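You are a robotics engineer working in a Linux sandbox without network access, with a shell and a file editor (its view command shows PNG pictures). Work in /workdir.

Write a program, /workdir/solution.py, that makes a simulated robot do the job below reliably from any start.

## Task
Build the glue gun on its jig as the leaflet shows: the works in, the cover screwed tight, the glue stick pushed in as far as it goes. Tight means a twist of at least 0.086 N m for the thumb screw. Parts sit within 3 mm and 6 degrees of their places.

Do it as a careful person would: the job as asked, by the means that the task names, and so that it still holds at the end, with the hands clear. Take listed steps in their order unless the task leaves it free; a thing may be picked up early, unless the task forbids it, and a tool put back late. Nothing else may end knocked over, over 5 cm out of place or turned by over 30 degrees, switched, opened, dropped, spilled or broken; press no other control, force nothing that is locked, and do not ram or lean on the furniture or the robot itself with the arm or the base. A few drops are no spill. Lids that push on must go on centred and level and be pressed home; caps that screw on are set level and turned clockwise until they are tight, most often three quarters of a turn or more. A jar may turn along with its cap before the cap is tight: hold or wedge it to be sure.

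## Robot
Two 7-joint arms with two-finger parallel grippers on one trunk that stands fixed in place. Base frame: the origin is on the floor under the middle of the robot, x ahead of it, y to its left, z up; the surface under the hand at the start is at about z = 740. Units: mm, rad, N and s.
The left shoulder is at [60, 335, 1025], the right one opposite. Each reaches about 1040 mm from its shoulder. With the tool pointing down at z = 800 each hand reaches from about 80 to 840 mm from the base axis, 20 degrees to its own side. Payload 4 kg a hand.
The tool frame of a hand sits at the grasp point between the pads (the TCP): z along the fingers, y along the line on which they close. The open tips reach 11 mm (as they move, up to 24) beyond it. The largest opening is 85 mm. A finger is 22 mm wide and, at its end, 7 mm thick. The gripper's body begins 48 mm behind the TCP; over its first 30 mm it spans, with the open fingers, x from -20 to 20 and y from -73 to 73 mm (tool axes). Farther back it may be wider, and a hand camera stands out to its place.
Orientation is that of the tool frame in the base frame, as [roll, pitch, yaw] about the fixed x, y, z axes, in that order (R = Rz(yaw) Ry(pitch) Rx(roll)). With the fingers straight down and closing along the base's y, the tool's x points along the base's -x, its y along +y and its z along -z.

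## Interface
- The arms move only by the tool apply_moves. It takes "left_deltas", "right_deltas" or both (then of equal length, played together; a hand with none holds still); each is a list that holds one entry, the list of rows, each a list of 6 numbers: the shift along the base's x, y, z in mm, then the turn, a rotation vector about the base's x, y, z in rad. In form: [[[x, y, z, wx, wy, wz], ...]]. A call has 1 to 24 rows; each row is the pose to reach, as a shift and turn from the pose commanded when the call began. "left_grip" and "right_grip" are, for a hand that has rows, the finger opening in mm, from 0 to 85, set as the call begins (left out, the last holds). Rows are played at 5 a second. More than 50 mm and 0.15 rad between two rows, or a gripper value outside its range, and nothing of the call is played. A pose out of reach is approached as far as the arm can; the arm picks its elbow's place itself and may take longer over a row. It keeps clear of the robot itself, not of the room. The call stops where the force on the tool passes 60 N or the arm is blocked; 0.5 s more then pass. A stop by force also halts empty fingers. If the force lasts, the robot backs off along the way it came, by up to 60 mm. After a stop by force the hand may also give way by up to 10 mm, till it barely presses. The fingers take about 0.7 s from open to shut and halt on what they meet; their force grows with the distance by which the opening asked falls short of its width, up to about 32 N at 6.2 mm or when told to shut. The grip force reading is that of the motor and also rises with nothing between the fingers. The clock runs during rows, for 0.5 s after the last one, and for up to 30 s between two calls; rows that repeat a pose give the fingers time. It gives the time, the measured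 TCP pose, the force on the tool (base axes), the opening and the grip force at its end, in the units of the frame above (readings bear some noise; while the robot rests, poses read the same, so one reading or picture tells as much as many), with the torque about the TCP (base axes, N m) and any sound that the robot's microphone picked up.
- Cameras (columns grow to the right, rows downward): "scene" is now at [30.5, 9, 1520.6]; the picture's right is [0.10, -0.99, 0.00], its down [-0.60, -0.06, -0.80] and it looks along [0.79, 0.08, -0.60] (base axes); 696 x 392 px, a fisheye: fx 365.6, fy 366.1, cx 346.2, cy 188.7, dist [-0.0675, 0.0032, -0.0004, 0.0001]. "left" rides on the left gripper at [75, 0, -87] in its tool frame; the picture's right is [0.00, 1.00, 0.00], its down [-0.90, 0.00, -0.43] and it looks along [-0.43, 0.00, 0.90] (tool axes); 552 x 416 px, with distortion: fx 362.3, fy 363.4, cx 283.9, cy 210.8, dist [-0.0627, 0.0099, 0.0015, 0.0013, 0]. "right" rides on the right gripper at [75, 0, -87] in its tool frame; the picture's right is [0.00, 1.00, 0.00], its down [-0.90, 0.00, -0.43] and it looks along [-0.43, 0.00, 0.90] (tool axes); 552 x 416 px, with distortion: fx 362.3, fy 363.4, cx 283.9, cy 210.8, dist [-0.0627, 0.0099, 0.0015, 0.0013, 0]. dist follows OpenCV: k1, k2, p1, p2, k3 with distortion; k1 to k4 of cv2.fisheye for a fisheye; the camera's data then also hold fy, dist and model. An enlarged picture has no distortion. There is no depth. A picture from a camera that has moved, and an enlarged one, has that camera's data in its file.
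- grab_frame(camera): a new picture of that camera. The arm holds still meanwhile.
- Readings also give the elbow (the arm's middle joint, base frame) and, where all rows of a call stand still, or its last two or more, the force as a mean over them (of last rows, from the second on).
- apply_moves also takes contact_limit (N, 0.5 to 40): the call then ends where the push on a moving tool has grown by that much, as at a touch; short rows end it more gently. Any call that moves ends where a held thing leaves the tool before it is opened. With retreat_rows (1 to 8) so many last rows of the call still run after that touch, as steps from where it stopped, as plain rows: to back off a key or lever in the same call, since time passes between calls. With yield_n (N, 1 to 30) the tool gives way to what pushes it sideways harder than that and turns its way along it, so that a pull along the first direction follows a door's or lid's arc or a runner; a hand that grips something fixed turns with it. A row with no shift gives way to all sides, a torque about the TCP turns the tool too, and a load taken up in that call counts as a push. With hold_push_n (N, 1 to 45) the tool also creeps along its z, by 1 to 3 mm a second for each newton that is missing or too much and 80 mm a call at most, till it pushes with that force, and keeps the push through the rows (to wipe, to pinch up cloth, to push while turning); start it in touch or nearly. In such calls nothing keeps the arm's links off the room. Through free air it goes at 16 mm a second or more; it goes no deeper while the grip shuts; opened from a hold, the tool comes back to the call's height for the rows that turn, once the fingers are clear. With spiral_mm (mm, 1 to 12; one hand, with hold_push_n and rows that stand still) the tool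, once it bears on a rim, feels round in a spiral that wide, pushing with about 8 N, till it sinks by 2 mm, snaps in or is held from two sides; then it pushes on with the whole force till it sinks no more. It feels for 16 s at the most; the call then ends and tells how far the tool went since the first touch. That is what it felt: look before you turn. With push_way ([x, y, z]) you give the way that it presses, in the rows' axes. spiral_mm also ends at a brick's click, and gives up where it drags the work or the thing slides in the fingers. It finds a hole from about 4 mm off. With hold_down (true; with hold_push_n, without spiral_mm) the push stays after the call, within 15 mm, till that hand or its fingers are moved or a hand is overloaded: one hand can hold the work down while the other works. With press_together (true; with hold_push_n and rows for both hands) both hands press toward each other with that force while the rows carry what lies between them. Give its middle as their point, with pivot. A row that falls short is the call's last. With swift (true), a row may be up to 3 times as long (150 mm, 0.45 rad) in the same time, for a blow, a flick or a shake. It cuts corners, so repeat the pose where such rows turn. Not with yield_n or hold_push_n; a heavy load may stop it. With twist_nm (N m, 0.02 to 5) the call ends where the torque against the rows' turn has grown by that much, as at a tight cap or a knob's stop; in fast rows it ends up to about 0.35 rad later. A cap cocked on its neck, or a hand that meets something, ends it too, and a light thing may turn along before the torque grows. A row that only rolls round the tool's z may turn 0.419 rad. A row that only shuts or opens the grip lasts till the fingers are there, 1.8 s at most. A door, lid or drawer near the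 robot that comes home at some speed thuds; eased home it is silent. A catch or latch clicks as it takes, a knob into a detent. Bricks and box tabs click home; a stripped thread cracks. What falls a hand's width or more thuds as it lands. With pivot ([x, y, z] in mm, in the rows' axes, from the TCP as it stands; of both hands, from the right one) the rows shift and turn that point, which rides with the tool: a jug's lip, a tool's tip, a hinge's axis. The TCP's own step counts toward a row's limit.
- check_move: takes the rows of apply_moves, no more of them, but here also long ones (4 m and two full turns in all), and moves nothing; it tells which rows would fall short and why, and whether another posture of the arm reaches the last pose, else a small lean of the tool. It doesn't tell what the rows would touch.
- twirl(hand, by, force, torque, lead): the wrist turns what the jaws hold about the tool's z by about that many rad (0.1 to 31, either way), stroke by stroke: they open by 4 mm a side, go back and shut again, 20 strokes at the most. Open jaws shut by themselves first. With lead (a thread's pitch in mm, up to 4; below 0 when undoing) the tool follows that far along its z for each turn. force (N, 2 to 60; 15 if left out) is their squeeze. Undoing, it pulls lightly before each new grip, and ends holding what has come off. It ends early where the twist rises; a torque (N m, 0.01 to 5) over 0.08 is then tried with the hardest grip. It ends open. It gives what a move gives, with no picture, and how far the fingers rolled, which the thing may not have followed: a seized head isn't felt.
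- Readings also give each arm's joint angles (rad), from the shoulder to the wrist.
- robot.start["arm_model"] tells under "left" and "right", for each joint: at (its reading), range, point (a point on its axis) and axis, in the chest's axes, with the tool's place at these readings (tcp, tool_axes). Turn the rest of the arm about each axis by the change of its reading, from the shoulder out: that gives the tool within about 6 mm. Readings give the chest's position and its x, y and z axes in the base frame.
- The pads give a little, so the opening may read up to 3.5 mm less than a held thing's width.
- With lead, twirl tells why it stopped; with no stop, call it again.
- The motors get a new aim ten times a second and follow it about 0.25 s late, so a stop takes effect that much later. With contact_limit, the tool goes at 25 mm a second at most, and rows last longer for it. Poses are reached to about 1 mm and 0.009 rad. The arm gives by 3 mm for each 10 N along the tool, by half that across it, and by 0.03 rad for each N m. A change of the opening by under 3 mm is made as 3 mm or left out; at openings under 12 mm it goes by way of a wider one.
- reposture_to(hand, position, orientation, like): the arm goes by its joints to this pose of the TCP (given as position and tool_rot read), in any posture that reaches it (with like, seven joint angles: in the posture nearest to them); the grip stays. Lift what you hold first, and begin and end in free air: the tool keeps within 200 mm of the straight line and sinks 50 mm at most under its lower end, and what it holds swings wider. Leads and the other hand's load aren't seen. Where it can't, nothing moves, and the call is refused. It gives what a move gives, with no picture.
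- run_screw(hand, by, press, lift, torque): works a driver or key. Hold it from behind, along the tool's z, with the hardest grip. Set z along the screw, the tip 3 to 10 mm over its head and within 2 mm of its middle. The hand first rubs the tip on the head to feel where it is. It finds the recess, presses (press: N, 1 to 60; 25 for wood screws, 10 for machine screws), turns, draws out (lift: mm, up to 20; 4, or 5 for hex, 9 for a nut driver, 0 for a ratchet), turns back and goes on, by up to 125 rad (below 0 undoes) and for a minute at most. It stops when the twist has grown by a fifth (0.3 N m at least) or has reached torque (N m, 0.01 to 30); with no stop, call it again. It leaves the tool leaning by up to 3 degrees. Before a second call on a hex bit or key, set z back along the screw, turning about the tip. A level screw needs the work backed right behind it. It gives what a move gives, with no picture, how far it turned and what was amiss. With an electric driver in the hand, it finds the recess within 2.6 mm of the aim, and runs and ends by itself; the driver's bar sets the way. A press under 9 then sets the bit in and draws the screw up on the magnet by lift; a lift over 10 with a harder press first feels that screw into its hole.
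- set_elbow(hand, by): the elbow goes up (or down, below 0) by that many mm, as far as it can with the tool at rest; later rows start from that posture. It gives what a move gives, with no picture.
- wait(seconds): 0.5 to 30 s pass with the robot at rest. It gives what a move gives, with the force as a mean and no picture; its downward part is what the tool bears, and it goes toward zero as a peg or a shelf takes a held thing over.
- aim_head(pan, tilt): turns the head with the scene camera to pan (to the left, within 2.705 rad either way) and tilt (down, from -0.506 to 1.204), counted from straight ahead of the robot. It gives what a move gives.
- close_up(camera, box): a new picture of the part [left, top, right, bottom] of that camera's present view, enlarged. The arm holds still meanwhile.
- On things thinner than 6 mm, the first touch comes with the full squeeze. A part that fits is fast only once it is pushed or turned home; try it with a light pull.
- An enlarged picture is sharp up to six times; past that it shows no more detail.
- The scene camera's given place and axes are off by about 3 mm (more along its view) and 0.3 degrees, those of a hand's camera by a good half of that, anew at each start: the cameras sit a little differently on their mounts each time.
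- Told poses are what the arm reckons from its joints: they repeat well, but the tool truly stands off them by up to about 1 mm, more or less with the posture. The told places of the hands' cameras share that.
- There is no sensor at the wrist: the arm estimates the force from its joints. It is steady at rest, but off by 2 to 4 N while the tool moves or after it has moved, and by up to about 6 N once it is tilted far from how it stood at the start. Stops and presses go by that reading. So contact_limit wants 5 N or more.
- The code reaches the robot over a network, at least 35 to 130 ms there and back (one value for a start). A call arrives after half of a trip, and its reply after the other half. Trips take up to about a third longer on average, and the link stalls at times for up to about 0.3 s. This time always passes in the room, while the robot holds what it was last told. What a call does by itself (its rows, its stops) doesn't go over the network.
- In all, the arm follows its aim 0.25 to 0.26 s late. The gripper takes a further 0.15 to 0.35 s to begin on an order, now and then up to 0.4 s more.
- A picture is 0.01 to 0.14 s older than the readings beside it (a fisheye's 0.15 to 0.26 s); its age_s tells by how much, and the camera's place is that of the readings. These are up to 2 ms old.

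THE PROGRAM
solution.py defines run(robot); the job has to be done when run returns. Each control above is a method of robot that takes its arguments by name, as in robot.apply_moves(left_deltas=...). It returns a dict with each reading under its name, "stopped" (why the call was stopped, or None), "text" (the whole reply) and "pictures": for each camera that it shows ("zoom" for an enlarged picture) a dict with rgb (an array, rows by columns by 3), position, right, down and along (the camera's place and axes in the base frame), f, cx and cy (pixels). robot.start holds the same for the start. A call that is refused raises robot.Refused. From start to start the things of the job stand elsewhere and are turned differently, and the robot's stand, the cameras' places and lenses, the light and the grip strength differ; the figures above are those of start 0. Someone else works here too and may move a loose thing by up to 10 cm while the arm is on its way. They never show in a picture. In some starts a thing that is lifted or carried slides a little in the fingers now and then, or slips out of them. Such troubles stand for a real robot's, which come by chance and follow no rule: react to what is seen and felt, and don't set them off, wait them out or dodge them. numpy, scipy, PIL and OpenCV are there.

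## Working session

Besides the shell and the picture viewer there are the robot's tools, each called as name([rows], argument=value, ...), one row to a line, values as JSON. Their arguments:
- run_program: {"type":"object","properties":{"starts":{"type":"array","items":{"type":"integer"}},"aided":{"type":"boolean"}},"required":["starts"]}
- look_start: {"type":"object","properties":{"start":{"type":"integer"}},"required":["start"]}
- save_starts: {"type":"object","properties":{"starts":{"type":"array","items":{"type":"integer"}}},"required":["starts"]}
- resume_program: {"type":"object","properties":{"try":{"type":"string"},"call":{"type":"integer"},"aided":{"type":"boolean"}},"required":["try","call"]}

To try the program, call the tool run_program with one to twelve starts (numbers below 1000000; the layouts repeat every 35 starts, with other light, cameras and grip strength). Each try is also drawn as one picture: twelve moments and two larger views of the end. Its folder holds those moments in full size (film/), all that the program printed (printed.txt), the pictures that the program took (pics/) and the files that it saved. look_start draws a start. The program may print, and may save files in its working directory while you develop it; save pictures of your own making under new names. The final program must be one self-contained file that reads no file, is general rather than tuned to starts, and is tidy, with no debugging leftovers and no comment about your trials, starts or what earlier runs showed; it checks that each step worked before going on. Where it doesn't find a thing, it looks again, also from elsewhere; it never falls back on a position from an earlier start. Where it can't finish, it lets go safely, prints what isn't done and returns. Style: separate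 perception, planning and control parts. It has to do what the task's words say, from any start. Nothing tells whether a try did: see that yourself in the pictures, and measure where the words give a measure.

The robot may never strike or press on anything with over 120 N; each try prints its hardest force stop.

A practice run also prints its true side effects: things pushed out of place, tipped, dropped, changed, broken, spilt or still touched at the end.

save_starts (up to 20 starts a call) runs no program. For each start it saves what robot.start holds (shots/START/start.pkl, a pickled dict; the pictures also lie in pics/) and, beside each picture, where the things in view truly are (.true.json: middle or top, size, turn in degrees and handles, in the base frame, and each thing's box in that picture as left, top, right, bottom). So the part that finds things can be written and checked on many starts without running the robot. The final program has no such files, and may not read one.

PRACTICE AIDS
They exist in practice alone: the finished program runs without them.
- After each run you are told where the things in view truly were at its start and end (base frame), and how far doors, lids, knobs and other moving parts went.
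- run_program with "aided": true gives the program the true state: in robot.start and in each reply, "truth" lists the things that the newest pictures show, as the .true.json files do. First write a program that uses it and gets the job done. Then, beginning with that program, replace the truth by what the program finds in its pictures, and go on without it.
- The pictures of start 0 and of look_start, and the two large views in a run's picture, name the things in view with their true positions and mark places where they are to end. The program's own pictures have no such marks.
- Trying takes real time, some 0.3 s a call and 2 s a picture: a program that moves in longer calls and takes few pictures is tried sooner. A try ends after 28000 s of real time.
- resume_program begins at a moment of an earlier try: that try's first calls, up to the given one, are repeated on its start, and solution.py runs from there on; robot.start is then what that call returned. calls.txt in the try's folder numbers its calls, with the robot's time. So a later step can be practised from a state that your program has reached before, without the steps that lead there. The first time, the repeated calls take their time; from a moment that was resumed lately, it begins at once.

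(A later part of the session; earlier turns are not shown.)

```bash
cd /workdir && awk '$2>850 && $2<1200 && $4!="apply_moves" {printf "%s:%d:%s ", $1,$2,substr($4,1,2)}' runs/064_start351/calls.txt; echo; echo; awk '$2>1900 && $2<2420 && $4!="apply_moves" {printf "%s:%d:%s ", $1,$2,substr($4,1,2)}' runs/064_start354/calls.txt; echo; ls runs/064_start351/pics/*.png | xargs -n1 basename | awk -F_ '$1>560 && $1<760 {printf "%d ", $1}'
```

```text
442:853:cl 445:856:cl 447:860:cl 449:864:cl 451:868:cl 453:873:cl 459:885:cl 495:932:cl 530:977:cl 567:1029:cl 569:1033:cl 571:1039:cl 572:1040:cl 573:1040:cl 574:1040:cl 575:1041:cl 576:1041:cl 577:1042:cl 578:1042:cl 579:1043:cl 580:1043:cl 581:1043:cl 582:1043:cl 583:1043:cl 584:1043:cl 585:1044:cl 586:1044:cl 587:1047:cl 588:1047:cl 589:1047:cl 590:1047:cl 591:1047:cl 592:1047:cl 593:1047:cl 594:1049:cl 595:1049:cl 596:1049:cl 597:1049:cl 598:1049:cl 599:1049:cl 600:1049:cl 602:1057:cl 604:1061:cl 607:1077:cl 613:1089:cl 621:1102:cl 623:1106:cl 626:1116:cl 632:1128:cl 639:1138:cl 641:1142:cl 643:1147:cl 644:1148:cl 645:1149:cl 646:1149:cl 647:1150:cl 648:1150:cl 649:1150:cl 650:1151:cl 651:1151:cl 652:1151:cl 653:1152:cl 654:1152:cl 655:1152:cl 656:1152:cl 657:1152:cl 658:1152:cl 659:1156:cl 660:1157:cl 661:1157:cl 662:1157:cl 663:1157:cl 664:1157:cl 665:1157:cl 666:1159:cl 667:1159:cl 668:1159:cl 669:1159:cl 670:1159:cl 671:1159:cl 672:1159:cl 674:1167:cl 676:1171:cl 678:1177:cl 683:1186:cl 690:1197:cl 

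1031:1979:cl 1036:1984:cl 1039:1988:cl 1041:1992:cl 1044:2000:cl 1046:2004:cl 1048:2011:cl 1053:2019:cl 1100:2128:cl 1102:2132:cl 1104:2142:cl 1111:2152:cl 1135:2214:cl 1137:2216:cl 1139:2224:cl 1144:2232:cl 1168:2292:cl 1170:2295:cl 1172:2302:cl 1177:2310:cl 1207:2390:cl 1209:2394:cl 1211:2406:cl 1217:2415:cl 
580 618 620 622 623 624 625 626 627 628 629 630 631 632 633 634 635 636 637 638 640 641 642 643 644 645 646 647 648 649 650 651 652 654 656 659 665 674 676 679 685 692 694 696 697 698 699 700 701 702 703 704 705 706 707 708 709 710 711 712 713 714 715 716 717 718 719 720 721 722 723 724 725 728 730 732 737 744 746 748 749 750 751 752 753 754 755 756 757 758 759 
```

```bash
cd /workdir && cat > dev/cp.py <<'E'
import sys,glob,cv2,numpy as np
d='/workdir/runs/'+sys.argv[1]; cols=int(sys.argv[2]); tiles=[]
calls=[int(l.split()[0]) for l in open(d+'/calls.txt') if 'close_up' in l]
pics=sorted(glob.glob(d+'/pics/*_zoom.png'),key=lambda p:int(p.split('/')[-1].split('_')[0]))
print(len(calls),len(pics)); m=dict(zip(calls,pics))
want=[]
for a in sys.argv[3:]:
    lo,_,hi=a.partition('-'); want+=[c for c in calls if int(lo)<=c<=int(hi or lo) and c in m]
for n in want:
    im=cv2.imread(m[n]); w=1560//cols
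    t=cv2.resize(im,(w,int(w*.755)),interpolation=cv2.INTER_AREA); cv2.putText(t,str(n),(5,20),0,.7,(0,0,255),2); tiles.append(t)
while len(tiles)%cols: tiles.append(tiles[0]*0)
cv2.imwrite('/workdir/tmp/a.png',np.vstack([np.hstack(tiles[i:i+cols]) for i in range(0,len(tiles),cols)]))
E
python dev/cp.py 064_start351 5 380-569; awk '$1>=360 && $1<=570 {printf "%s:%.1f%s ", $1,$2-p,($4=="close_up"?"P":"")} {p=$2}' runs/064_start351/calls.txt
```

```text
622 622
360:1.0 361:1.4 362:1.3 363:1.0 364:1.3 365:1.0 366:1.5 367:1.7 368:2.9 369:0.0P 370:3.5 371:0.1P 372:3.5 373:0.0P 374:1.3 375:1.7 376:1.2 377:0.7 378:3.1 379:1.1 380:3.2 381:1.2 382:2.9 383:1.2 384:3.1 385:1.2 386:2.9 387:1.0 388:3.2 389:1.1 390:3.0 391:1.2 392:3.1 393:1.2 394:2.9 395:1.2 396:3.1 397:1.2 398:2.9 399:1.2 400:3.2 401:1.2 402:2.9 403:1.0 404:3.2 405:1.3 406:3.0 407:1.1 408:3.2 409:1.2 410:2.9 411:1.0 412:3.1 413:1.2 414:3.0 415:1.2 416:3.1 417:1.3 418:3.7 419:2.0 420:3.1 421:1.2 422:2.9 423:1.2 424:3.1 425:1.2 426:2.9 427:1.0 428:3.2 429:1.1 430:3.0 431:1.1 432:3.2 433:1.1 434:1.2 435:1.2 436:1.4 437:0.1P 438:1.5 439:1.2 440:1.1 441:1.5 442:0.0P 443:2.1 444:1.7 445:0.0P 446:3.4 447:0.2P 448:3.8 449:0.1P 450:3.8 451:0.1P 452:5.0 453:0.1P 454:2.4 455:1.1 456:1.6 457:5.0 458:2.0 459:0.0P 460:1.1 461:2.6 462:1.4 463:0.9 464:1.7 465:1.2 466:1.3 467:1.0 468:1.6 469:1.2 470:1.4 471:0.9 472:1.9 473:1.2 474:1.3 475:1.0 476:1.7 477:1.1 478:1.4 479:1.1 480:1.7 481:1.3 482:1.4 483:1.0 484:1.3 485:1.4 486:0.9 487:1.6 488:1.7 489:1.0 490:0.9 491:1.7 492:1.1 493:1.4 494:1.4 495:0.1P 496:1.9 497:2.4 498:1.6 499:0.9 500:1.0 501:1.6 502:0.9 503:1.0 504:1.5 505:1.5 506:1.0 507:1.1 508:2.0 509:1.2 510:1.3 511:1.0 512:1.4 513:1.3 514:1.0 515:1.6 516:1.2 517:1.4 518:0.9 519:1.6 520:1.2 521:1.4 522:0.9 523:1.8 524:1.4 525:1.4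 526:0.9 527:1.4 528:1.3 529:1.4 530:0.1P 531:1.3 532:2.6 533:1.4 534:0.9 535:1.4 536:1.3 537:1.0 538:1.9 539:1.1 540:1.4 541:1.0 542:1.3 543:1.4 544:0.9 545:1.9 546:1.2 547:1.3 548:1.0 549:1.4 550:1.3 551:1.0 552:1.6 553:1.2 554:1.4 555:0.9 556:1.4 557:1.4 558:0.9 559:1.4 560:1.3 561:2.9 562:3.2 563:1.3 564:1.4 565:1.8 566:1.4 567:0.1P 568:3.8 569:0.0P 570:6.0 
```

View /workdir/tmp/a.png

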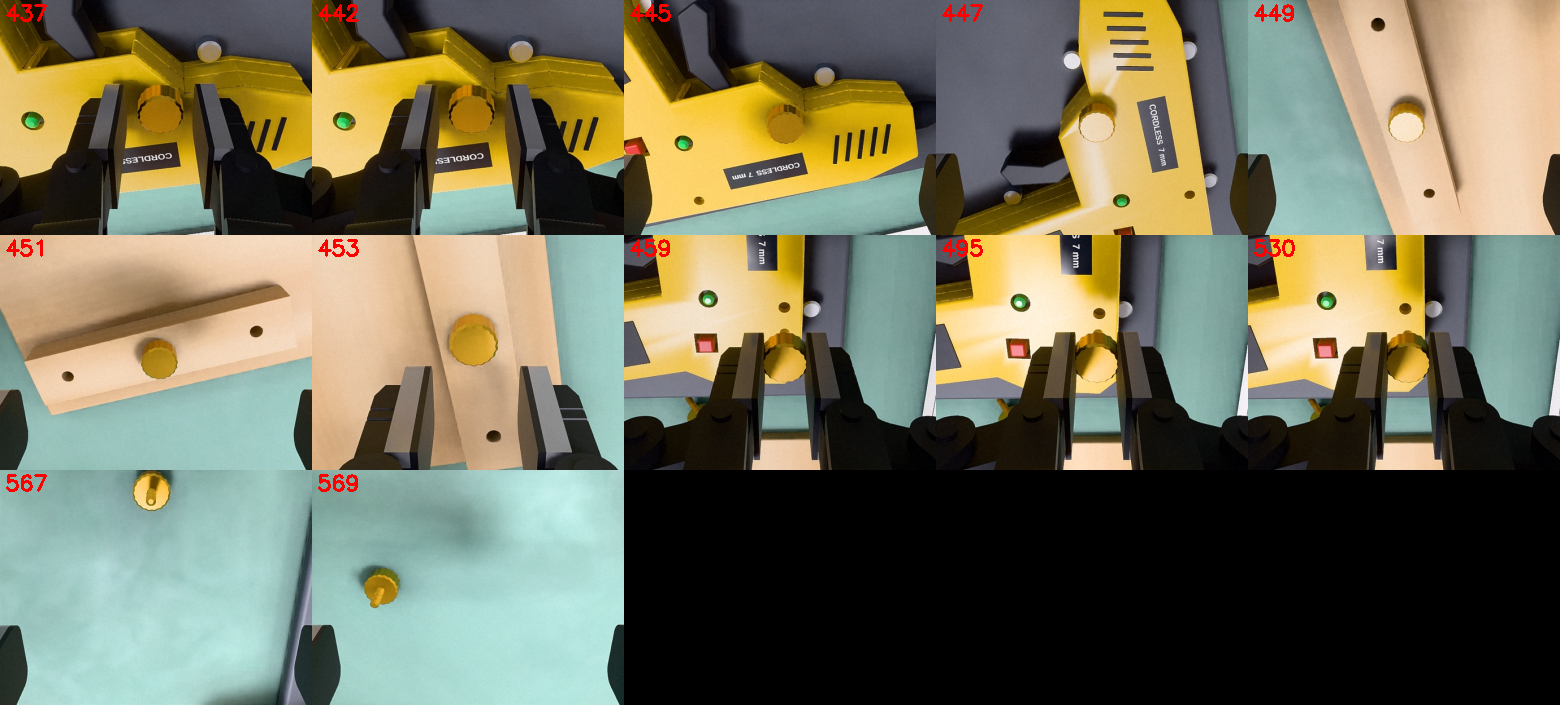

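```bash
cd /workdir && python dev/cp.py 064_start351 3 459 495 530 && cp tmp/a.png tmp/b.png && python dev/cp.py 064_start351 5 571 602-643 && python -c "
import cv2,numpy as np
cv2.imwrite('tmp/a.png',np.vstack([cv2.imread('tmp/b.png'),cv2.imread('tmp/a.png')]))"; grep -n "class Search" -B22 -A45 src/50_planning.py
```

```text
622 622
622 622
301-    return stages
302-
303-
304-def plan_press(point, ground, sides, shunned_way=0 * Z):
305-    """The arm and the hand pose with which the shut finger tips reach a point from above.
306-
307-    The first of the sides is preferred, and so is a hand that keeps out of the shunned way.
308-    """
309-    pads, poses, options = pad_shape(0).corners, [], []
310-    for heading, tilt in itertools.product(range(0, 360, 10), (0, 12, -12, 24, -24)):
311-        T = hand_pose((0, 0, 0), heading) @ turn(Y, tilt)
312-        tips = apply(T, pads)
313-        poses.append(moved(T, point - tips[tips[:, 2] < tips[:, 2].min() + 0.01].mean(0)))
314-    poses = np.array(poses)
315-    intrusion = ((apply_all(poses, hand_skin(0, 0)[1]) - point) @ shunned_way).max(1)
316-    for rank, side in enumerate(sides):
317-        cost = ground.strain(side, poses) + ground.cramp(moved(poses, 3.5 * Z), 0, 0)
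318-        cost += 40 * (1 + poses[:, 2, 2]) + intrusion / 8
319-        options.append((cost.min() + 2 * rank, side, poses[cost.argmin()]))
320-    return min(options, key=lambda option: option[0])[1:]
321-
322-
323:class Search:
324-    """Where an opening may lie, as odds over level offsets; each miss rules some of them out.
325-
326-    A picture tells least along its line of sight, so the search reaches farthest that way.
327-    """
328-
329-    def __init__(self, sight, entry):
330-        self.spots, aims = (np.array(list(itertools.product(ticks, ticks, [0])))
331-                            for ticks in (np.arange(-5, 5.1, 0.25), np.arange(-4, 4.1)))
332-        self.aims, self.entry, along = list(aims), entry, unit(sight * (1, 1, 0))
333-        self.odds = (1 + (self.spots @ along / 2.4) ** 2
334-                     + (self.spots @ np.cross(Z, along) / 1.6) ** 2) ** -3
335-
336-    def around(self, offset, radius, blur=0.15):
337-        return expit((radius - np.linalg.norm(self.spots - offset, axis=1)) / blur)
338-
339-    def next_aim(self):
340-        chances = [self.odds @ self.around(aim, self.entry.play) for aim in self.aims]
341-        return self.aims.pop(np.argmax(chances))
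342-
343-    def missed(self, offset, caught):
344-        close = self.around(offset, self.entry.catch, 0.3)
345-        self.odds *= 1.05 - self.around(offset, self.entry.play)
346-        self.odds *= 0.08 + close if caught else 1.25 - close
347-
348-
349-# The hand turns a screw about its upright axis through sweep degrees, beginning at the pose first.
350-Strokes = namedtuple("Strokes", "side first sweep tilt")
351-
352-
353-def plan_strokes(point, ground, busy_side):
354-    """The best way to turn the head of the screw that sits in the cover at a point."""
355-    pads, step, best, most = pad_shape(16).corners, 5, None, 0.0
356-    for side, tilt in itertools.product(SIGNS, (0, 10, -10, 19, -19, 28, -28, 36, -36)):
357-        T = hand_pose((0, 0, 0), 0) @ turn(Y, tilt)
358-        T = moved(T, -apply(T, (-4 * np.sign(tilt), 0, tip_depth(16) - 5)))
359-        T = moved(T, Z * (2 - apply(T, pads)[:, 2].min()))
360-        poses = np.array([shift(*point) @ turn(Z, -angle) @ T for angle in range(0, 360, step)])
361-        free = ground.cramp(poses, 16, 25) < 12
362-        cost = np.tile(np.where(free, ground.strain(side, poses), np.inf), 2)
363-        for count in range(7, 36):
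364-            worst = sliding_window_view(cost, count).max(1)
365-            sweep = step * (count - 1)
366-            merit = (sweep / (sweep + 90) * (1 if tilt else 1.5)
367-                     / (1 + worst.min() / 8 + abs(tilt) / 100 + 0.1 * (side != busy_side)))
368-            if merit > most:
```

View /workdir/tmp/a.png

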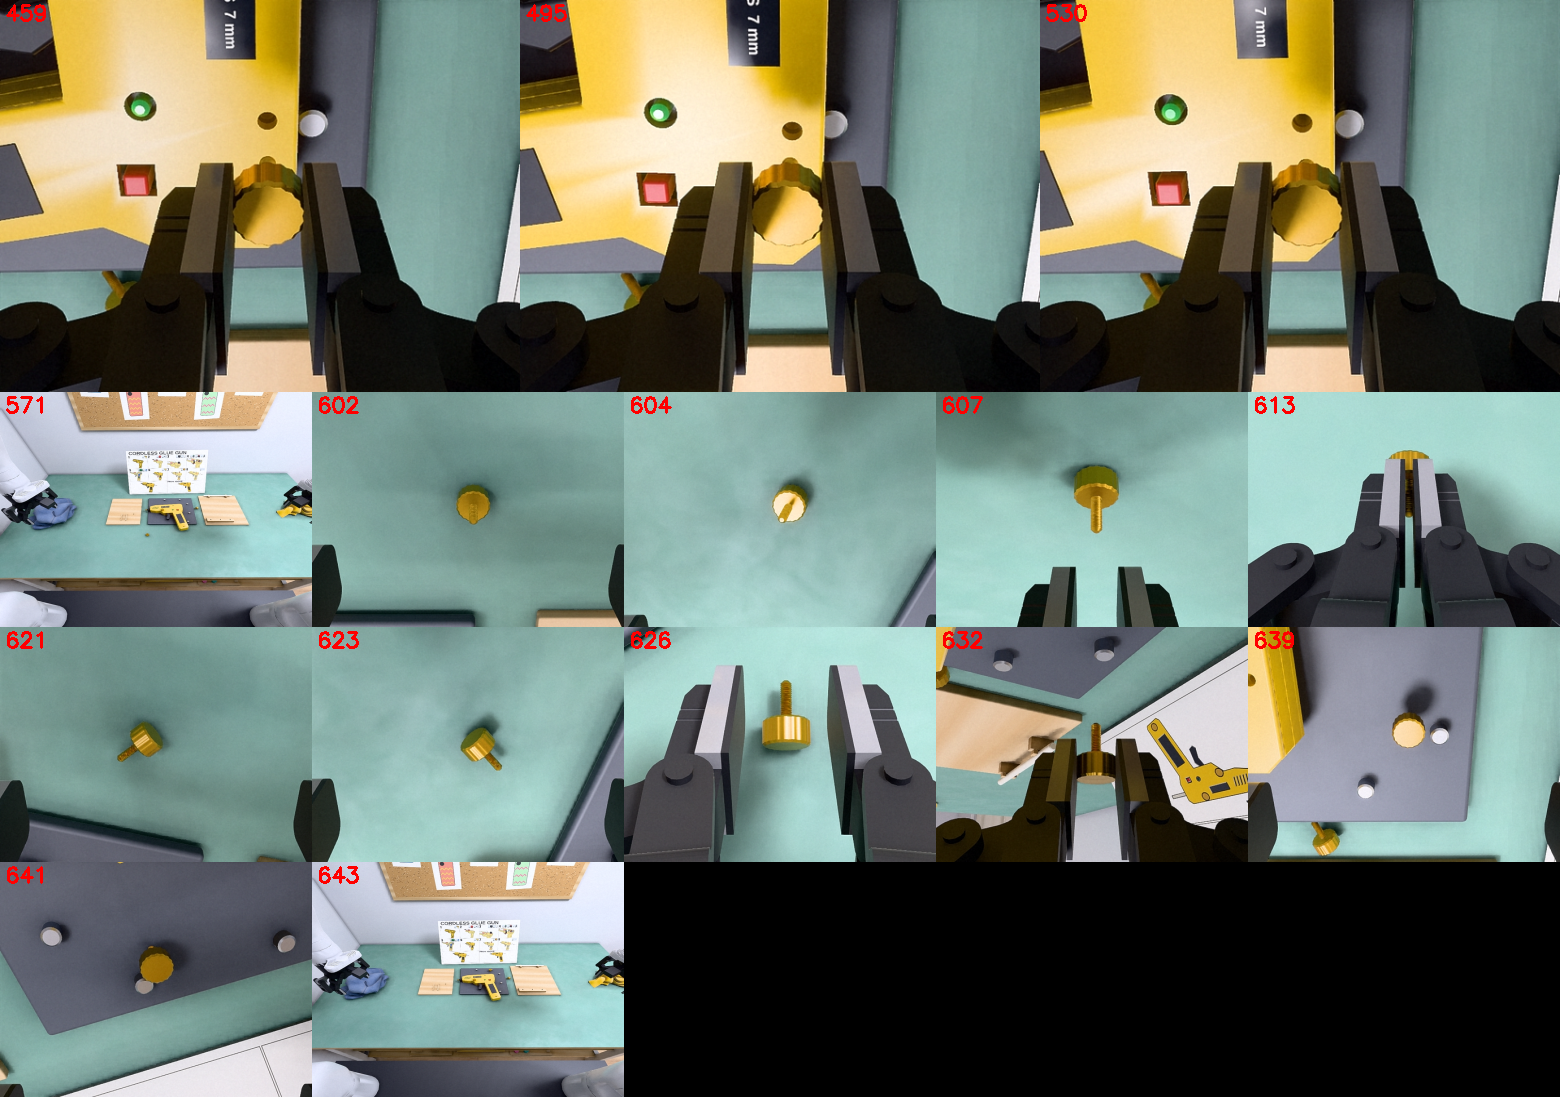

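```bash
cd /workdir && python dev/cp.py 064_start354 5 1031-1217; awk '$1>=1044 && $1<=1210 {printf "%s:%.1f%s ", $1,$2-p,($4=="close_up"?"P":"")} {p=$2}' runs/064_start354/calls.txt; grep -n "^ENTRIES" -B8 -A10 src/*.py | cut -d- -f3- | head -40
```

```text
772 772
1044:0.2P 1045:4.2 1046:0.2P 1047:6.9 1048:0.1P 1049:2.6 1050:1.2 1051:1.7 1052:2.3 1053:0.1P 1054:2.4 1055:5.0 1056:2.9 1057:2.8 1058:1.7 1059:2.3 1060:1.0 1061:2.7 1062:1.9 1063:1.5 1064:1.0 1065:2.9 1066:1.9 1067:1.7 1068:1.0 1069:2.9 1070:1.9 1071:1.5 1072:1.1 1073:2.9 1074:1.9 1075:2.2 1076:1.1 1077:2.8 1078:1.8 1079:1.5 1080:1.0 1081:3.4 1082:1.8 1083:2.3 1084:3.8 1085:3.1 1086:1.2 1087:4.3 1088:2.3 1089:2.8 1090:3.3 1091:5.1 1092:3.7 1093:1.2 1094:2.1 1095:1.9 1096:1.9 1097:5.1 1098:2.6 1099:1.9 1100:0.2P 1101:3.9 1102:0.1P 1103:9.2 1104:0.1P 1105:3.3 1106:1.2 1107:1.7 1108:1.4 1109:1.5 1110:1.4 1111:0.2P 1112:3.3 1113:1.8 1114:5.1 1115:2.8 1116:2.5 1117:1.7 1118:2.3 1119:1.8 1120:4.9 1121:1.0 1122:2.9 1123:2.2 1124:2.7 1125:4.1 1126:5.1 1127:2.3 1128:1.0 1129:1.3 1130:0.8 1131:1.9 1132:5.1 1133:2.7 1134:1.7 1135:0.1P 1136:2.4 1137:0.2P 1138:7.9 1139:0.2P 1140:2.6 1141:1.5 1142:1.6 1143:2.1 1144:0.1P 1145:2.7 1146:5.1 1147:2.8 1148:2.5 1149:1.6 1150:2.3 1151:1.0 1152:4.8 1153:1.1 1154:2.7 1155:2.4 1156:2.6 1157:5.1 1158:4.0 1159:2.0 1160:1.0 1161:2.1 1162:1.9 1163:1.8 1164:5.2 1165:2.6 1166:1.6 1167:1.0 1168:0.2P 1169:3.0 1170:0.1P 1171:6.8 1172:0.2P 1173:2.5 1174:1.4 1175:1.7 1176:1.5 1177:0.1P 1178:2.7 1179:5.2 1180:2.8 1181:2.5 1182:1.7 1183:2.3 1184:1.0 1185:5.1 1186:1.0 1187:2.9 1188:2.5 1189:2.3 1190:2.5 1191:2.3 1192:2.2 1193:2.5 1194:4.8 1195:3.4 1196:3.1 1197:3.3 1198:3.8 1199:3.1 1200:1.1 1201:2.3 1202:2.6 1203:1.8 1204:5.1 1205:2.7 1206:2.0 1207:0.1P 1208:3.5 1209:0.1P 1210:11.6 CUBE_TURNS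 = combined(turns(unit(X + Y + Z), 3), [np.eye(4), turn(Z, 90)])[1:]
FLOORS = (BOARD_TOP + RACK_TOP, BOARD_TOP + 12, JIG_TOP + FLOOR, JIG_TOP, BOARD_TOP, TABLE)
WORKS = ("sleeve", "heater", "guide", "carriage", "pilot light", "switch", "trigger",
         "charging module", "cell")

# How a part goes in: the heights over its seat below which it is in, below which it has caught
# the opening, and at which it is free; how far off it may be to go in, and to be caught.
Entry = namedtuple("Entry", "inside caught free play catch")
src/20_models.py:238:ENTRIES = {**dict.fromkeys(WORKS, Entry(3.0, 5.0, 8.0, 0.9, 1.5)),
           "heater": Entry(1.7, 5.5, 9.0, 0.9, 1.7), "trigger": Entry(2.2, 13.0, 22.0, 1.0, 1.6),
           "cover": Entry(1.1, 5.3, 10.0, 0.5, 1.3), "screw": Entry(0.5, 5.4, 9.0, 0.7, 2.1)}


def seat_of(name):
    """Where one of the works belongs, in the gun's frame."""
    x, y, degrees = POCKETS[name][:3] if name in POCKETS else (*PIN, 0)
    return KINDS[name].resting(shift(x, y) @ turn(Z, degrees), FLOOR)
```

View /workdir/tmp/a.png

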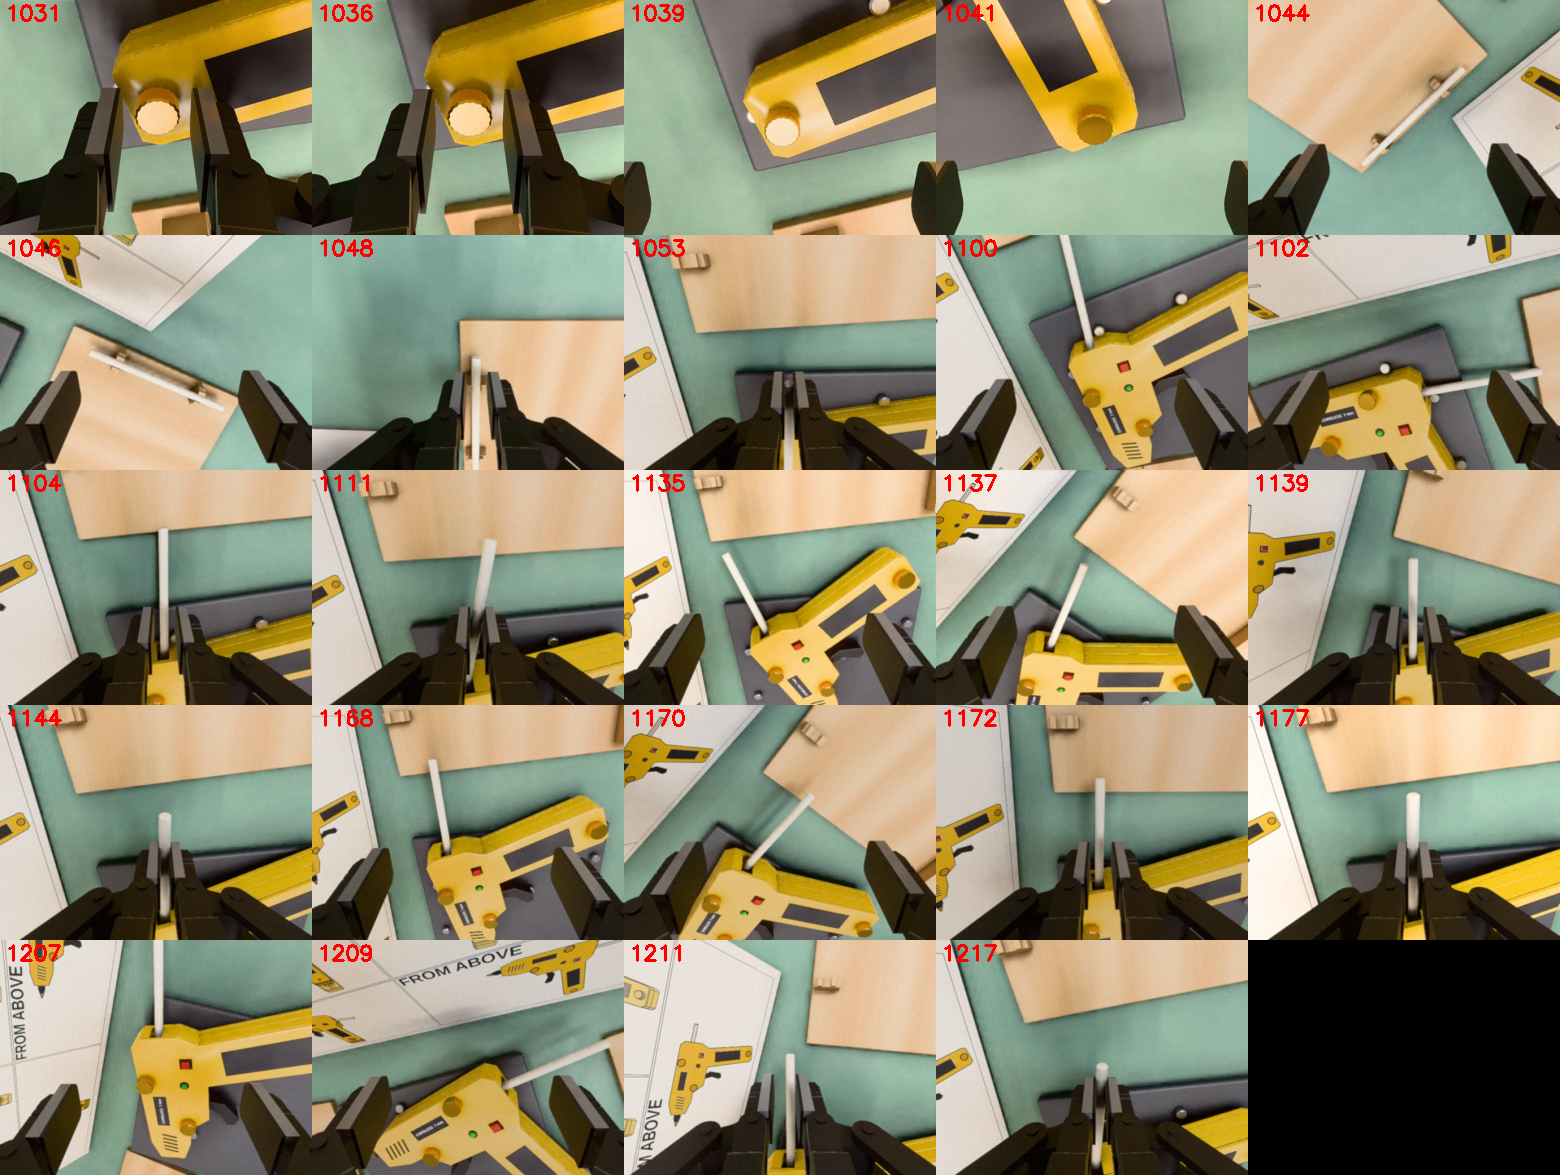

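```bash
cd /workdir && sed -n 1,130p src/40_survey.py; grep -n "^def measure_part" -A150 src/40_survey.py | cut -d- -f2- ; grep -n "STICK_\|GUIDE_MOUTH\|BORE\|LET_GO\|\"stick\"" src/[0-5]*.py
```

```text
# ======================================================================================
# Perception: where the things are
# ======================================================================================


class Thing:
    """One of the things of the job, and the pose in which it was last seen."""

    def __init__(self, name, kind):
        self.name, self.kind, self.shape = name, kind, kind.shape
        self.pose, self.sure, self.placed = None, False, False
        self.guesses = []

    @property
    def centre(self):
        return apply(self.pose, self.shape.centre)

    @property
    def swings(self):
        """Whether it sits on a pin, so that a touch may have turned it since it was seen."""
        return self.name == "trigger" and self.placed

    def overlaps(self, shape, T):
        """Whether a good part of the main body of the shape at T lies inside this thing."""
        body = shape.points[shape.owner[shape.edge] == 0]
        core = apply(inverse(self.pose) @ T, 0.6 * body[::3] + 0.4 * shape.solids[0].centre)
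        return (np.min([s.distance(core) for s in self.shape.solids], axis=0) < 1).mean() > 0.25


class World:
    def __init__(self):
        self.things = {name: Thing(name, KINDS[name]) for name in KINDS if name != "screw"}
        self.screws = [Thing(f"screw {i + 1}", KINDS["screw"]) for i in range(len(BOSSES))]
        self.things.update({screw.name: screw for screw in self.screws})
        self.clutter = []

    def __getitem__(self, name):
        return self.things[name]

    @property
    def uppermost(self):
        """The half of the gun that can be seen from above."""
        return self["cover" if self["cover"].placed else "housing"]

    @property
    def middle(self):
        """The middle of the work place."""
        jig = self["jig"].pose
        return np.array([620, 0, JIG_TOP]) if jig is None else apply(jig, JIG_MIDDLE)

    def in_reach(self, point):
        """Whether a hand can get to a point: on the table, and not at or behind the leaflet."""
        if self["leaflet"].pose is not None:
            behind, aside, _ = apply(inverse(self["leaflet"].pose), point)
            if behind > -9 and abs(aside) < 220:
                return False
        return 280 < point[0] < 900 and abs(point[1] - self.middle[1]) < 490

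    def known(self, *left_out):
        return [t for t in self.things.values() if t.pose is not None and t not in left_out]

    def bodies(self, *left_out):
        return [(t.shape, t.pose) for t in self.known(*left_out)] + self.clutter

    def near(self, point, radius, *left_out):
        return [t for t in self.known(*left_out)
                if np.linalg.norm(apply(t.pose, t.shape.points) - point, axis=1).min() < radius]

    def taken(self, shape, T, *left_out):
        """Whether a small thing at T would lie inside another."""
        return any(t.overlaps(shape, T) for t in self.known(*left_out)
                   if t.name not in ("housing", "leaflet") and not t.swings)

    def threaded(self, T):
        """Whether the stick, lying at T, runs into the opening in the gun's rear."""
        x, y, z = apply(inverse(T) @ self["housing"].pose, (REAR_WALL, 0, BORE))
        return np.hypot(y, z) < 5 and abs(x) < 100

    def move(self, thing, T):
        """Note a new pose of a thing; the housing and what is fitted to it move as one."""
        change = T @ np.linalg.inv(thing.pose)
        together = [t for t in self.known() if t.placed]
        for t in together if thing.placed else [thing]:
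            t.pose = change @ t.pose
        if thing.placed and max(gap(self["jig"].pose, self["housing"].pose)) > 3:
            self["jig"].pose = self["housing"].pose

    def blockers(self, thing, point):
        """What may hide a thing that lies at the point; whatever it stands on is sunk a little."""
        return [(t.shape, moved(t.pose, -0.8 * Z * (t.name in FIXTURES)), 0.0)
                for t in self.near(point, thing.shape.reach + 25, thing)]


class Relief:
    """How high things reach above each spot of the table, with a margin around them."""

    CORNER, CELL, CELLS = np.array([200, -650]), 0.5, (1400, 2600)

    def __init__(self, bodies, margin):
        solids = [(apply(T, s.corners), s.radius + margin) for shape, T in bodies
                  if shape is not KINDS["leaflet"].shape for s in shape.solids]
        ring = circle((0, 0, 0), Z, 2, 12)[:, :2]
        self.heights = np.full(self.CELLS[::-1], TABLE + margin, np.float32)
        for corners, radius in sorted(solids, key=lambda solid: solid[0][:, 2].max() + solid[1]):
            grown = (corners[:, None, :2] + ring * radius).reshape(-1, 2)
            hull = cv2.convexHull(np.round((grown - self.CORNER) / self.CELL).astype(np.int32))
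            cv2.fillConvexPoly(self.heights, hull, corners[:, 2].max() + radius)

    @classmethod
    def cells(cls, points):
        x, y = (np.clip((points[..., i] - cls.CORNER[i]) / cls.CELL + 0.5, 0, cls.CELLS[i] - 1)
                .astype(np.int32) for i in (0, 1))
        return y * cls.CELLS[0] + x

    def under(self, points):
        return self.heights.take(self.cells(points))

    def settled(self, kind, T, eye):
        """The pose at which a thing that looks like T from the eye lies on something."""
        ray = apply(T, kind.shape.centre) - eye
        for floor in (COVER_TOP + JIG_TOP, *FLOORS):
            T = moved(T, ray * (floor - kind.shape.base(T)) / ray[2])
            borne = abs(self.under(apply(T, kind.shape.points)) - floor) < 2
            if borne.mean() > 2.5 / max(kind.shape.reach, 20):
                break
        return T


264:def measure_part(world, part, views):
    """The pose of a part that lies near its last one, however it is turned; None if it is gone.

    Of the poses that explain the pictures about equally well, a seated one, a flat one and the
    one in which the part was left are preferred; one that leans on nothing is unlikely.
    Glossy and colourless parts take on the colours around them, so less is asked of their own;
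    only its colour tells the stick from the two edges of a plate.
    """
    kind, shape, spot, large = part.kind, part.shape, part.centre, part.shape.reach > 60
    around, others = world.near(spot, 70, part), world.blockers(part, spot)
    known = [(t.shape, t.pose) for t in around if t.placed or t.name in FIXTURES]
    span, bottom, results = 13 + shape.reach / 5, shape.bottom(part.pose), []
    relief = Relief([(t.shape, t.pose) for t in around], 1.5)
    cell = np.clip(shape.reach / 24, 0.8, 1.6)
    cues = [Cues(view, spot, cell, known) for view in views]

    def note(T, odds, seated=False):
        share, length = evidence(shape, T, views, others)
        distance, angle = gap(kind.nearest(T, part.pose), part.pose)
        expected = seated or part.sure and distance < 4 and angle < 25
        if part.name in BORED and length > 0:
            odds *= bore_odds(shape, T, views, others)
        if part.name == "stick" and length > 0:
            odds *= colour_share(shape, T, cues, others)
        results.append(((length + 10) * odds * (1 + 0.2 * expected), share, expected, T))

    def ranked():
        return sorted(results, key=lambda result: -result[0])

    def consider(T, flat, reaches=FAR_REACHES if shape.reach > 25 else NEAR_REACHES):
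        lean = 1e-3 if flat else 0.15
        T = fit(shape, T, views, (3, 3, 3, lean, lean, 0.15), reaches, others, 0.4)
        note(T, 1.12 if flat else 1.0 if np.ptp(relief.under(apply(T, shape.points))) > 2 else 0.8)

    for seat in seatings(world, part):
        T = fit(shape, seat, views, (max(0.2, shape.reach / 25 - 1), 0.2, 0.5, 0.004, 0.004, 0.04),
                FAR_REACHES if large else NEAR_REACHES, others, 0.4,
                world["housing"].pose[:3, :3])
        seated = part.name != "stick" or world.threaded(T)
        note(T, 1.25 if seated else 1.0, seated)
    shut_in, best = bool(results) and part.name in WORKS and world["cover"].placed, part.pose
    for leaning in (False, True):
        if shut_in:
            break
        if leaning:
            cell *= 1.5
            cues = [Cues(view, spot, cell, known) for view in views]
        floors = np.arange(max(TABLE - 3, bottom - 0.8 * span), bottom + 0.8 * span, cell)
        turned = leanings(best) if leaning and large else attitudes(kind, cell, leaning)
        found = match(kind, cues, spot, span, floors, turned, () if leaning else others)
        for T in [T for _, T in found] + [part.pose if leaning else flattened(kind, part.pose)]:
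            consider(T, not leaning)
        for T in ranked()[0][-1] @ CUBE_TURNS if part.name in BORED else ():
            consider(T, gap(flattened(kind, T), T)[1] < 2)
        for *_, T in ranked()[:2]:
            consider(T, False)
            consider(flattened(kind, results[-1][-1]), True, NEAR_REACHES[-3:])
        _, share, _, T = ranked()[0]
        if share > 0.6:
            break
        best = T if large else found[0][1]
        spot, span = apply(best, shape.centre), max(9, shape.reach / 4)
        bottom = shape.bottom(best) - 12 * large
    _, share, expected, T = ranked()[0]
    glossy = kind.name == "cover" or kind.name == "screw" and world.uppermost in around
    tinged = 0.15 * (shape.solids[0].colour in ("black", "grey") and share > 0.52)
    colour = max(colour_share(shape, T, cues, others) + tinged, 0.38 * glossy) + 0.2 * expected
    part.quality = share, colour, leaning  # DBG
    taken = not large and not expected and world.taken(shape, T, part)
    there = share > 0.3 and colour > 0.25 and share + colour > 0.85
    return kind.rolled(T) if there and not taken else None


def lying_flat(world, part):
    """The part's pose set flat on the floor under it, if that is how it lies."""
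    T = flattened(part.kind, part.pose)
    under = Relief(world.bodies(part), 0.0).under(apply(T, part.shape.points))
    drop = min([floor - part.shape.base(T) for floor in FLOORS if (abs(under - floor) < 1).any()],
               key=abs, default=np.inf)
    level = gap(T, part.pose)[1] < max(1.0, 40 / part.shape.reach)
    return moved(T, drop * Z) if level and abs(drop) < 2.6 else None


def remeasure_around(world, part, views):
    """Correct the poses of the loose things near a part from views of it."""
    for thing in world.near(part.centre, part.shape.reach + 30, part):
        if not thing.placed and thing.name not in ("jig", "housing", "leaflet"):
            shape, others = thing.shape, world.blockers(thing, part.centre)
            T = fit(shape, thing.pose, views, (2, 2, 0.5, 0.002, 0.002, 2 / shape.reach),
                    FAR_REACHES, others, 0.4)
            share, length = evidence(shape, T, views, others)
            if share > 0.45 and length > max(15, evidence(shape, thing.pose, views, others)[1]):
                thing.pose = T


def measure_held(part, hand, view, doubt):
    """The pose of a part that the hand holds; it may have turned or slid between the pads."""
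    shape, pads = part.shape, apply(hand, (0, 0, tip_depth(0) - 6))
    lever = max(shape.reach / 20, 1)

    def best(starts, spread):
        poses = [fit(shape, T, [view], spread, NEAR_REACHES, axes=hand[:3, :3]) for T in starts]
        return max([(*evidence(shape, T, [view]), T) for T in poses], key=lambda result: result[1])

    swivels = (0, 4, -4, 8, -8) if part.name == "trigger" else (0,)
    firm = best([part.pose @ turn(Z, angle) for angle in swivels],
                (0.8, 0.8, 0.4, 0.02 / lever, 0.03 / lever, 0.03))
    starts, poor = [firm[2]], firm[0] < (0.7 if doubt else 0.52)
    upright = unit(np.cross(hand[:3, 1], pads - view.eye))
    for distance, angle in itertools.product(range(-9, 10, 3), (-18, 0, 18)) if poor else ():
        swung = turn_about(pads, hand[:3, 1], angle / lever) @ firm[2]
        starts.append(moved(swung, distance * upright))
    slid = best(starts, (3, 0.8, 3, 0.02 / lever, 0.15 / lever, 0.03))
    part.quality = firm[:2], slid[:2]  # DBG
    has_slid = slid[0] > max(0.45, firm[0] + 0.1) and slid[1] > 1.2 * firm[1] + 4
    return slid[2] if has_slid else firm[2]


def remeasure_anchor(world, anchor, point, views):
    """Correct the pose of a flat thing of known height from views of the place at a point.

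    The views are then corrected in turn; returns by how much they were raised.
    """
    shape, height = anchor.shape, anchor.pose[2, 3]
    others = [(t.shape, t.pose, 0.5) for t in world.near(point, 110, anchor)
              if t.shape.bottom(t.pose) > shape.bottom(anchor.pose) + 1 and t.name != "leaflet"]

    def rated(T):
        return (*evidence(shape, T, views, others), T)

    def fitted(offset, reaches):
        return rated(fit(shape, moved(anchor.pose, offset), views, (1, 1, 1, 0.001, 0.001, 0.01),
                         reaches, others, 0.4 * (len(views) - 1)))

    def better(old, *new):
        return max([old] + [item for item in new if item[0] > old[0] + 0.03], key=lambda r: r[1])

    best = fitted(0 * Z, NEAR_REACHES)
    if best[0] < 0.75:
        best = better(best, *(fitted(step, NEAR_REACHES[2:]) for step in circle(0 * Z, Z, 4, 6)))
    if best[0] < 0.55:
        best = better(best, rated(refine(anchor.kind, anchor.pose, views, 6, 1.5, 1, others)))
    if best[0] < 0.45 and len(views) > 1:
        far = rated(refine(anchor.kind, anchor.pose, views, 45, 9, 1, others))
        best = better(best, far) if far[0] > 0.5 and far[1] > 120 else best
    share, _, T = best
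    anchor.quality = best[:2]  # DBG
    if share < 0.3:
        return 0.0
    world.move(anchor, level_at(T, height))
    for view in views:
src/20_models.py:6:FLOOR, WALL_TOP, BOSS_TOP, COVER_TOP, BORE = 4.9, 14.8, 25.5, 29.6, 14.9
src/20_models.py:15:HEAD, PITCH, THREAD, LET_GO = 9.0, 0.7, 4.7, 7.5
src/20_models.py:16:STICK_OUT, REAR_WALL, GUIDE_MOUTH, STICK_HOME = 86.0, 72.0, 62.0, -43.0
src/20_models.py:219:        Kind("stick", Shape([rod(-75 * X, 75 * X, 7, "white", 0.7)], (), 1.5),
src/20_models.py:229:BORED = ("sleeve", "guide", "carriage")
src/20_models.py:256:    return shift(GUIDE_MOUTH, 0, BORE) @ turn(Y, droop) @ shift(tip + 75 - GUIDE_MOUTH)
src/40_survey.py:78:        x, y, z = apply(inverse(T) @ self["housing"].pose, (REAR_WALL, 0, BORE))
src/40_survey.py:200:        likely = [(9.0, apply(world["right board"].pose, CRADLE))] * (kind.name == "stick")
src/40_survey.py:254:    elif part.name == "stick" and world["cover"].placed:
src/40_survey.py:255:        poses = [stick_at(tip, droop) for tip in np.arange(STICK_HOME, REAR_WALL, 7)
src/40_survey.py:284:        if part.name in BORED and length > 0:
src/40_survey.py:286:        if part.name == "stick" and length > 0:
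src/40_survey.py:302:        seated = part.name != "stick" or world.threaded(T)
src/40_survey.py:316:        for T in ranked()[0][-1] @ CUBE_TURNS if part.name in BORED else ():
src/50_planning.py:299:        holes = [board.pose @ shift(x, y, RACK_TOP + HEAD / 2 + LET_GO) for x, y in RACK_HOLES]
```

```bash
cd /workdir && cat dev/lib.py; sed -n 1,60p src/30_vision.py; cat runs/064_start354/pics/004_zoom.json; sed -n '/^def stick_at/,$p' src/20_models.py | head -20; sed -n '/^def screw_at/,/^$/p' src/20_models.py
```

```text
import glob,pickle,sys,time,os
for _f in sorted(glob.glob('/workdir/src/*.py')): exec(compile(open(_f).read(),_f,'exec'))
sys.path.insert(0,"/workdir/dev"); import vz
np.set_printoptions(precision=3,suppress=True,linewidth=160)
def toolpose(p): return pose(Rotation.from_euler('xyz',p['rpy']).as_matrix(),p['tcp'])
def rgb(view): return (np.clip(view.light,0,1)**(1/2.2)*255).astype(np.uint8)
def drawv(view,items,scale=1,others=()):
    im=cv2.resize(rgb(view),None,fx=scale,fy=scale,interpolation=cv2.INTER_CUBIC)
    for shape,T in items:
        t=Trace(view,shape,T,others)
        for u,o in zip((view.project(t.points)+.5)*scale-.5,t.outline): cv2.circle(im,(int(u[0]*16),int(u[1]*16)),12,(255,0,255) if o else (0,255,255),-1,cv2.LINE_AA,4)
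    return im
TN = {"sleeve": "red stick sleeve", "carriage": "white feed carriage", "guide": "black stick guide", "heater": "heater", "pilot light": "pilot light module", "switch": "power switch",
      "trigger": "glue gun trigger", "cell": "battery cell", "screw": "thumb screw", "stick": "long glue stick", "charging module": "charging module", "housing": "glue gun housing", "cover": "glue gun cover"}
def mkview(r,gain=1):
    P=r['pose']; v=View(dict(right=P[:3,0],down=P[:3,1],along=P[:3,2],position=P[:3,3],f=r['focal'],cx=r['middle'][0],cy=r['middle'][1],rgb=cv2.imdecode(r['png'],1)),np.eye(4),gain)
    if r['cam']!='scene' and r['tag']!='cal': v.blockers=[(finger_shape(round(r['width'])),r['hand'],.5)]
    v.tag,v.cam,v.centre=r['tag'],r['cam'],r.get('centre'); return v
def datafiles(): return {int(f.split('_start')[1].split('/')[0]):f for f in sorted(glob.glob('/workdir/runs/*/data.pkl'))}
def load(s):
    d=pickle.load(open(datafiles()[s],'rb'))
    if s==19:
        from_=pickle.load(open('/workdir/data/fix19.pkl','rb'))
        for r in d['views']:
            if r['cam']=='left' and r['tag']!='cal': r['pose']=r['hand']@from_@inverse(r['hand'])@r['pose']
    g={}; w=mkview(d['views'][0]); g['scene']=white_balance(w,np.array([400,0,740.]),(50,300))
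    for cam in SIGNS: g[cam]=np.array(TABLE_TONE)/np.median(mkview([r for r in d['views'] if r['cam']==cam and r['tag']=='cal'][1]).light[20:200,230:320].reshape(-1,3),0)
    return [mkview(r,g[r['cam']]) for r in d['views']],d['truth']
def d6(A, B): return difference(A, B) * [1, 1, 1, 57.3, 57.3, 57.3]
def records(run):
    f=open('/workdir/runs/%s/rec.pkl'%run,'rb')
    while True:
        try: yield pickle.load(f)
        except (EOFError,pickle.UnpicklingError): return
def world_of(snap):
    w=World()
    for n,v in snap[0].items(): t=w[n]; t.pose,t.sure,t.placed=v[:3]; t.guesses=[g for g in v[3] if np.shape(g)==(4,4)]
    w.clutter=[(Shape([Solid(*np.split(c,2),0.0,"table")],(),1000),np.eye(4)) for c in snap[1]]; return w
def views_in(r):
    out=[]
    for d in r['views']:
        P=d['pose']; v=View(dict(right=P[:3,0],down=P[:3,1],along=P[:3,2],position=P[:3,3],f=d['focal'],cx=d['middle'][0],cy=d['middle'][1],rgb=cv2.imdecode(d['jpg'],1)),np.eye(4),d['gain'])
        v.hand=d['hand']
        if v.hand: v.blockers=[(finger_shape(round(v.hand[1])),v.hand[0],.5)]
        out.append(v)
    return out
import json
def picview(run,n,gain=1):
    d=json.load(open('/workdir/runs/%s/pics/%03d_zoom.json'%(run,n))); d['rgb']=cv2.imread('/workdir/runs/%s/pics/%03d_zoom.png'%(run,n))[...,::-1]
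    return View(d,np.eye(4),gain)
def wide_of(run):
    n=int(sorted(glob.glob('/workdir/runs/%s/pics/*_scene.png'%run))[1].split('/')[-1][:3])
    g=white_balance(picview(run,n+1),np.array([400,0,740.]),(50,300)); return picview(run,n+2,g)
# ======================================================================================
# Perception: pictures, and fitting models to them
# ======================================================================================

LINEAR = ((np.arange(256) / 255) ** 2.2).astype(np.float32)
NEAR_REACHES = (2, 1.5, 1, 1, 0.6, 0.4, 0.3)
FAR_REACHES = (4, 3, *NEAR_REACHES)


def camera_pose(picture):
    u, _, v = np.linalg.svd(np.array([picture[k] for k in ("right", "down", "along")]).T)
    return pose(u @ v, picture["position"])


def light_of(rgb, gain):
    """The linear light in a picture; where red is clipped, it is guessed from the other two."""
    light = LINEAR[rgb] * np.float32(gain)
    red, green, blue = np.moveaxis(light, -1, 0)
    guess = green * np.clip(green / (blue + 1e-4), 1, 2.2) ** 0.6
    light[..., 0] = np.where(rgb[..., 0] > 250, np.maximum(red, guess), red)
    return light


class View:
    """An enlarged picture, the pose of its camera, and the things that stand in its way."""

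    def __init__(self, picture, correction, gain):
        self.pose = correction @ camera_pose(picture)
        self.focal, self.middle = picture["f"], np.array([picture["cx"], picture["cy"]])
        self.light = cv2.GaussianBlur(light_of(picture["rgb"], gain), (0, 0), 0.6)
        self.size = np.array(self.light.shape[1::-1])
        self.blockers = []

    @property
    def eye(self):
        return self.pose[:3, 3]

    def project(self, points):
        local = (points - self.eye) @ self.pose[:3, :3]
        return self.middle + self.focal * local[..., :2] / np.maximum(local[..., 2:], 1.0)

    def cast(self, place, height):
        """The point at a height that a place in the picture shows."""
        ray = self.pose[:3, :3] @ np.r_[(place - self.middle) / self.focal, 1]
        return self.eye + ray * (height - self.eye[2]) / min(ray[2], -1e-3)

    def pixel(self, point):
        """The size of a pixel at a point, in mm."""
        return np.linalg.norm(point - self.eye) / self.focal

    def off_centre(self, point):
        return abs(self.project(point) / self.size - 0.5).max()

    def frames(self, points):
        place = self.project(points)
        return ((place > 3) & (place < self.size - 4)).all(-1)

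    def sees(self, points, others=()):
        seen = self.frames(points)
        for shape, T, margin in (*self.blockers, *others):
{"position": [346.8, 360.6, 1126.6], "right": [-0.9054, 0.4246, -0.004], "down": [0.3813, 0.8171, 0.4323], "along": [0.1869, 0.3899, -0.9017], "f": 1000.4, "cx": 274.7, "cy": 471.7, "age_s": 0.037}def stick_at(tip, droop=0.0):
    """The pose, in the gun's frame, of the stick when its tip has come to that x."""
    return shift(GUIDE_MOUTH, 0, BORE) @ turn(Y, droop) @ shift(tip + 75 - GUIDE_MOUTH)


def tip_depth(width):
    """How far the finger tips reach beyond the TCP at an opening."""
    return np.sqrt(57.5 ** 2 - (width / 2 - 5.6) ** 2) - 32.55


def pad_shape(width):
    """The two finger pads in the tool's frame."""
    angle = np.linspace(0, np.pi / 2, 6)
    corner = np.c_[6 + 5 * np.cos(angle), 5 * np.sin(angle) - 5]
    outline = np.vstack([[(-11, -37.5), (11, -37.5)], corner, corner[::-1] * (-1, 1)])
    frame = shift(z=tip_depth(width)) @ turn(X, 90)
    return Shape([prism(outline, y, y + 6.58, "black", 0, frame)
                  for y in (width / 2, -width / 2 - 6.58)], (), 1.0)


def screw_at(boss, rise):
    """The pose, in the gun's frame, of a screw whose head is rise above the cover."""
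    return shift(*boss, COVER_TOP + rise + HEAD / 2)
```

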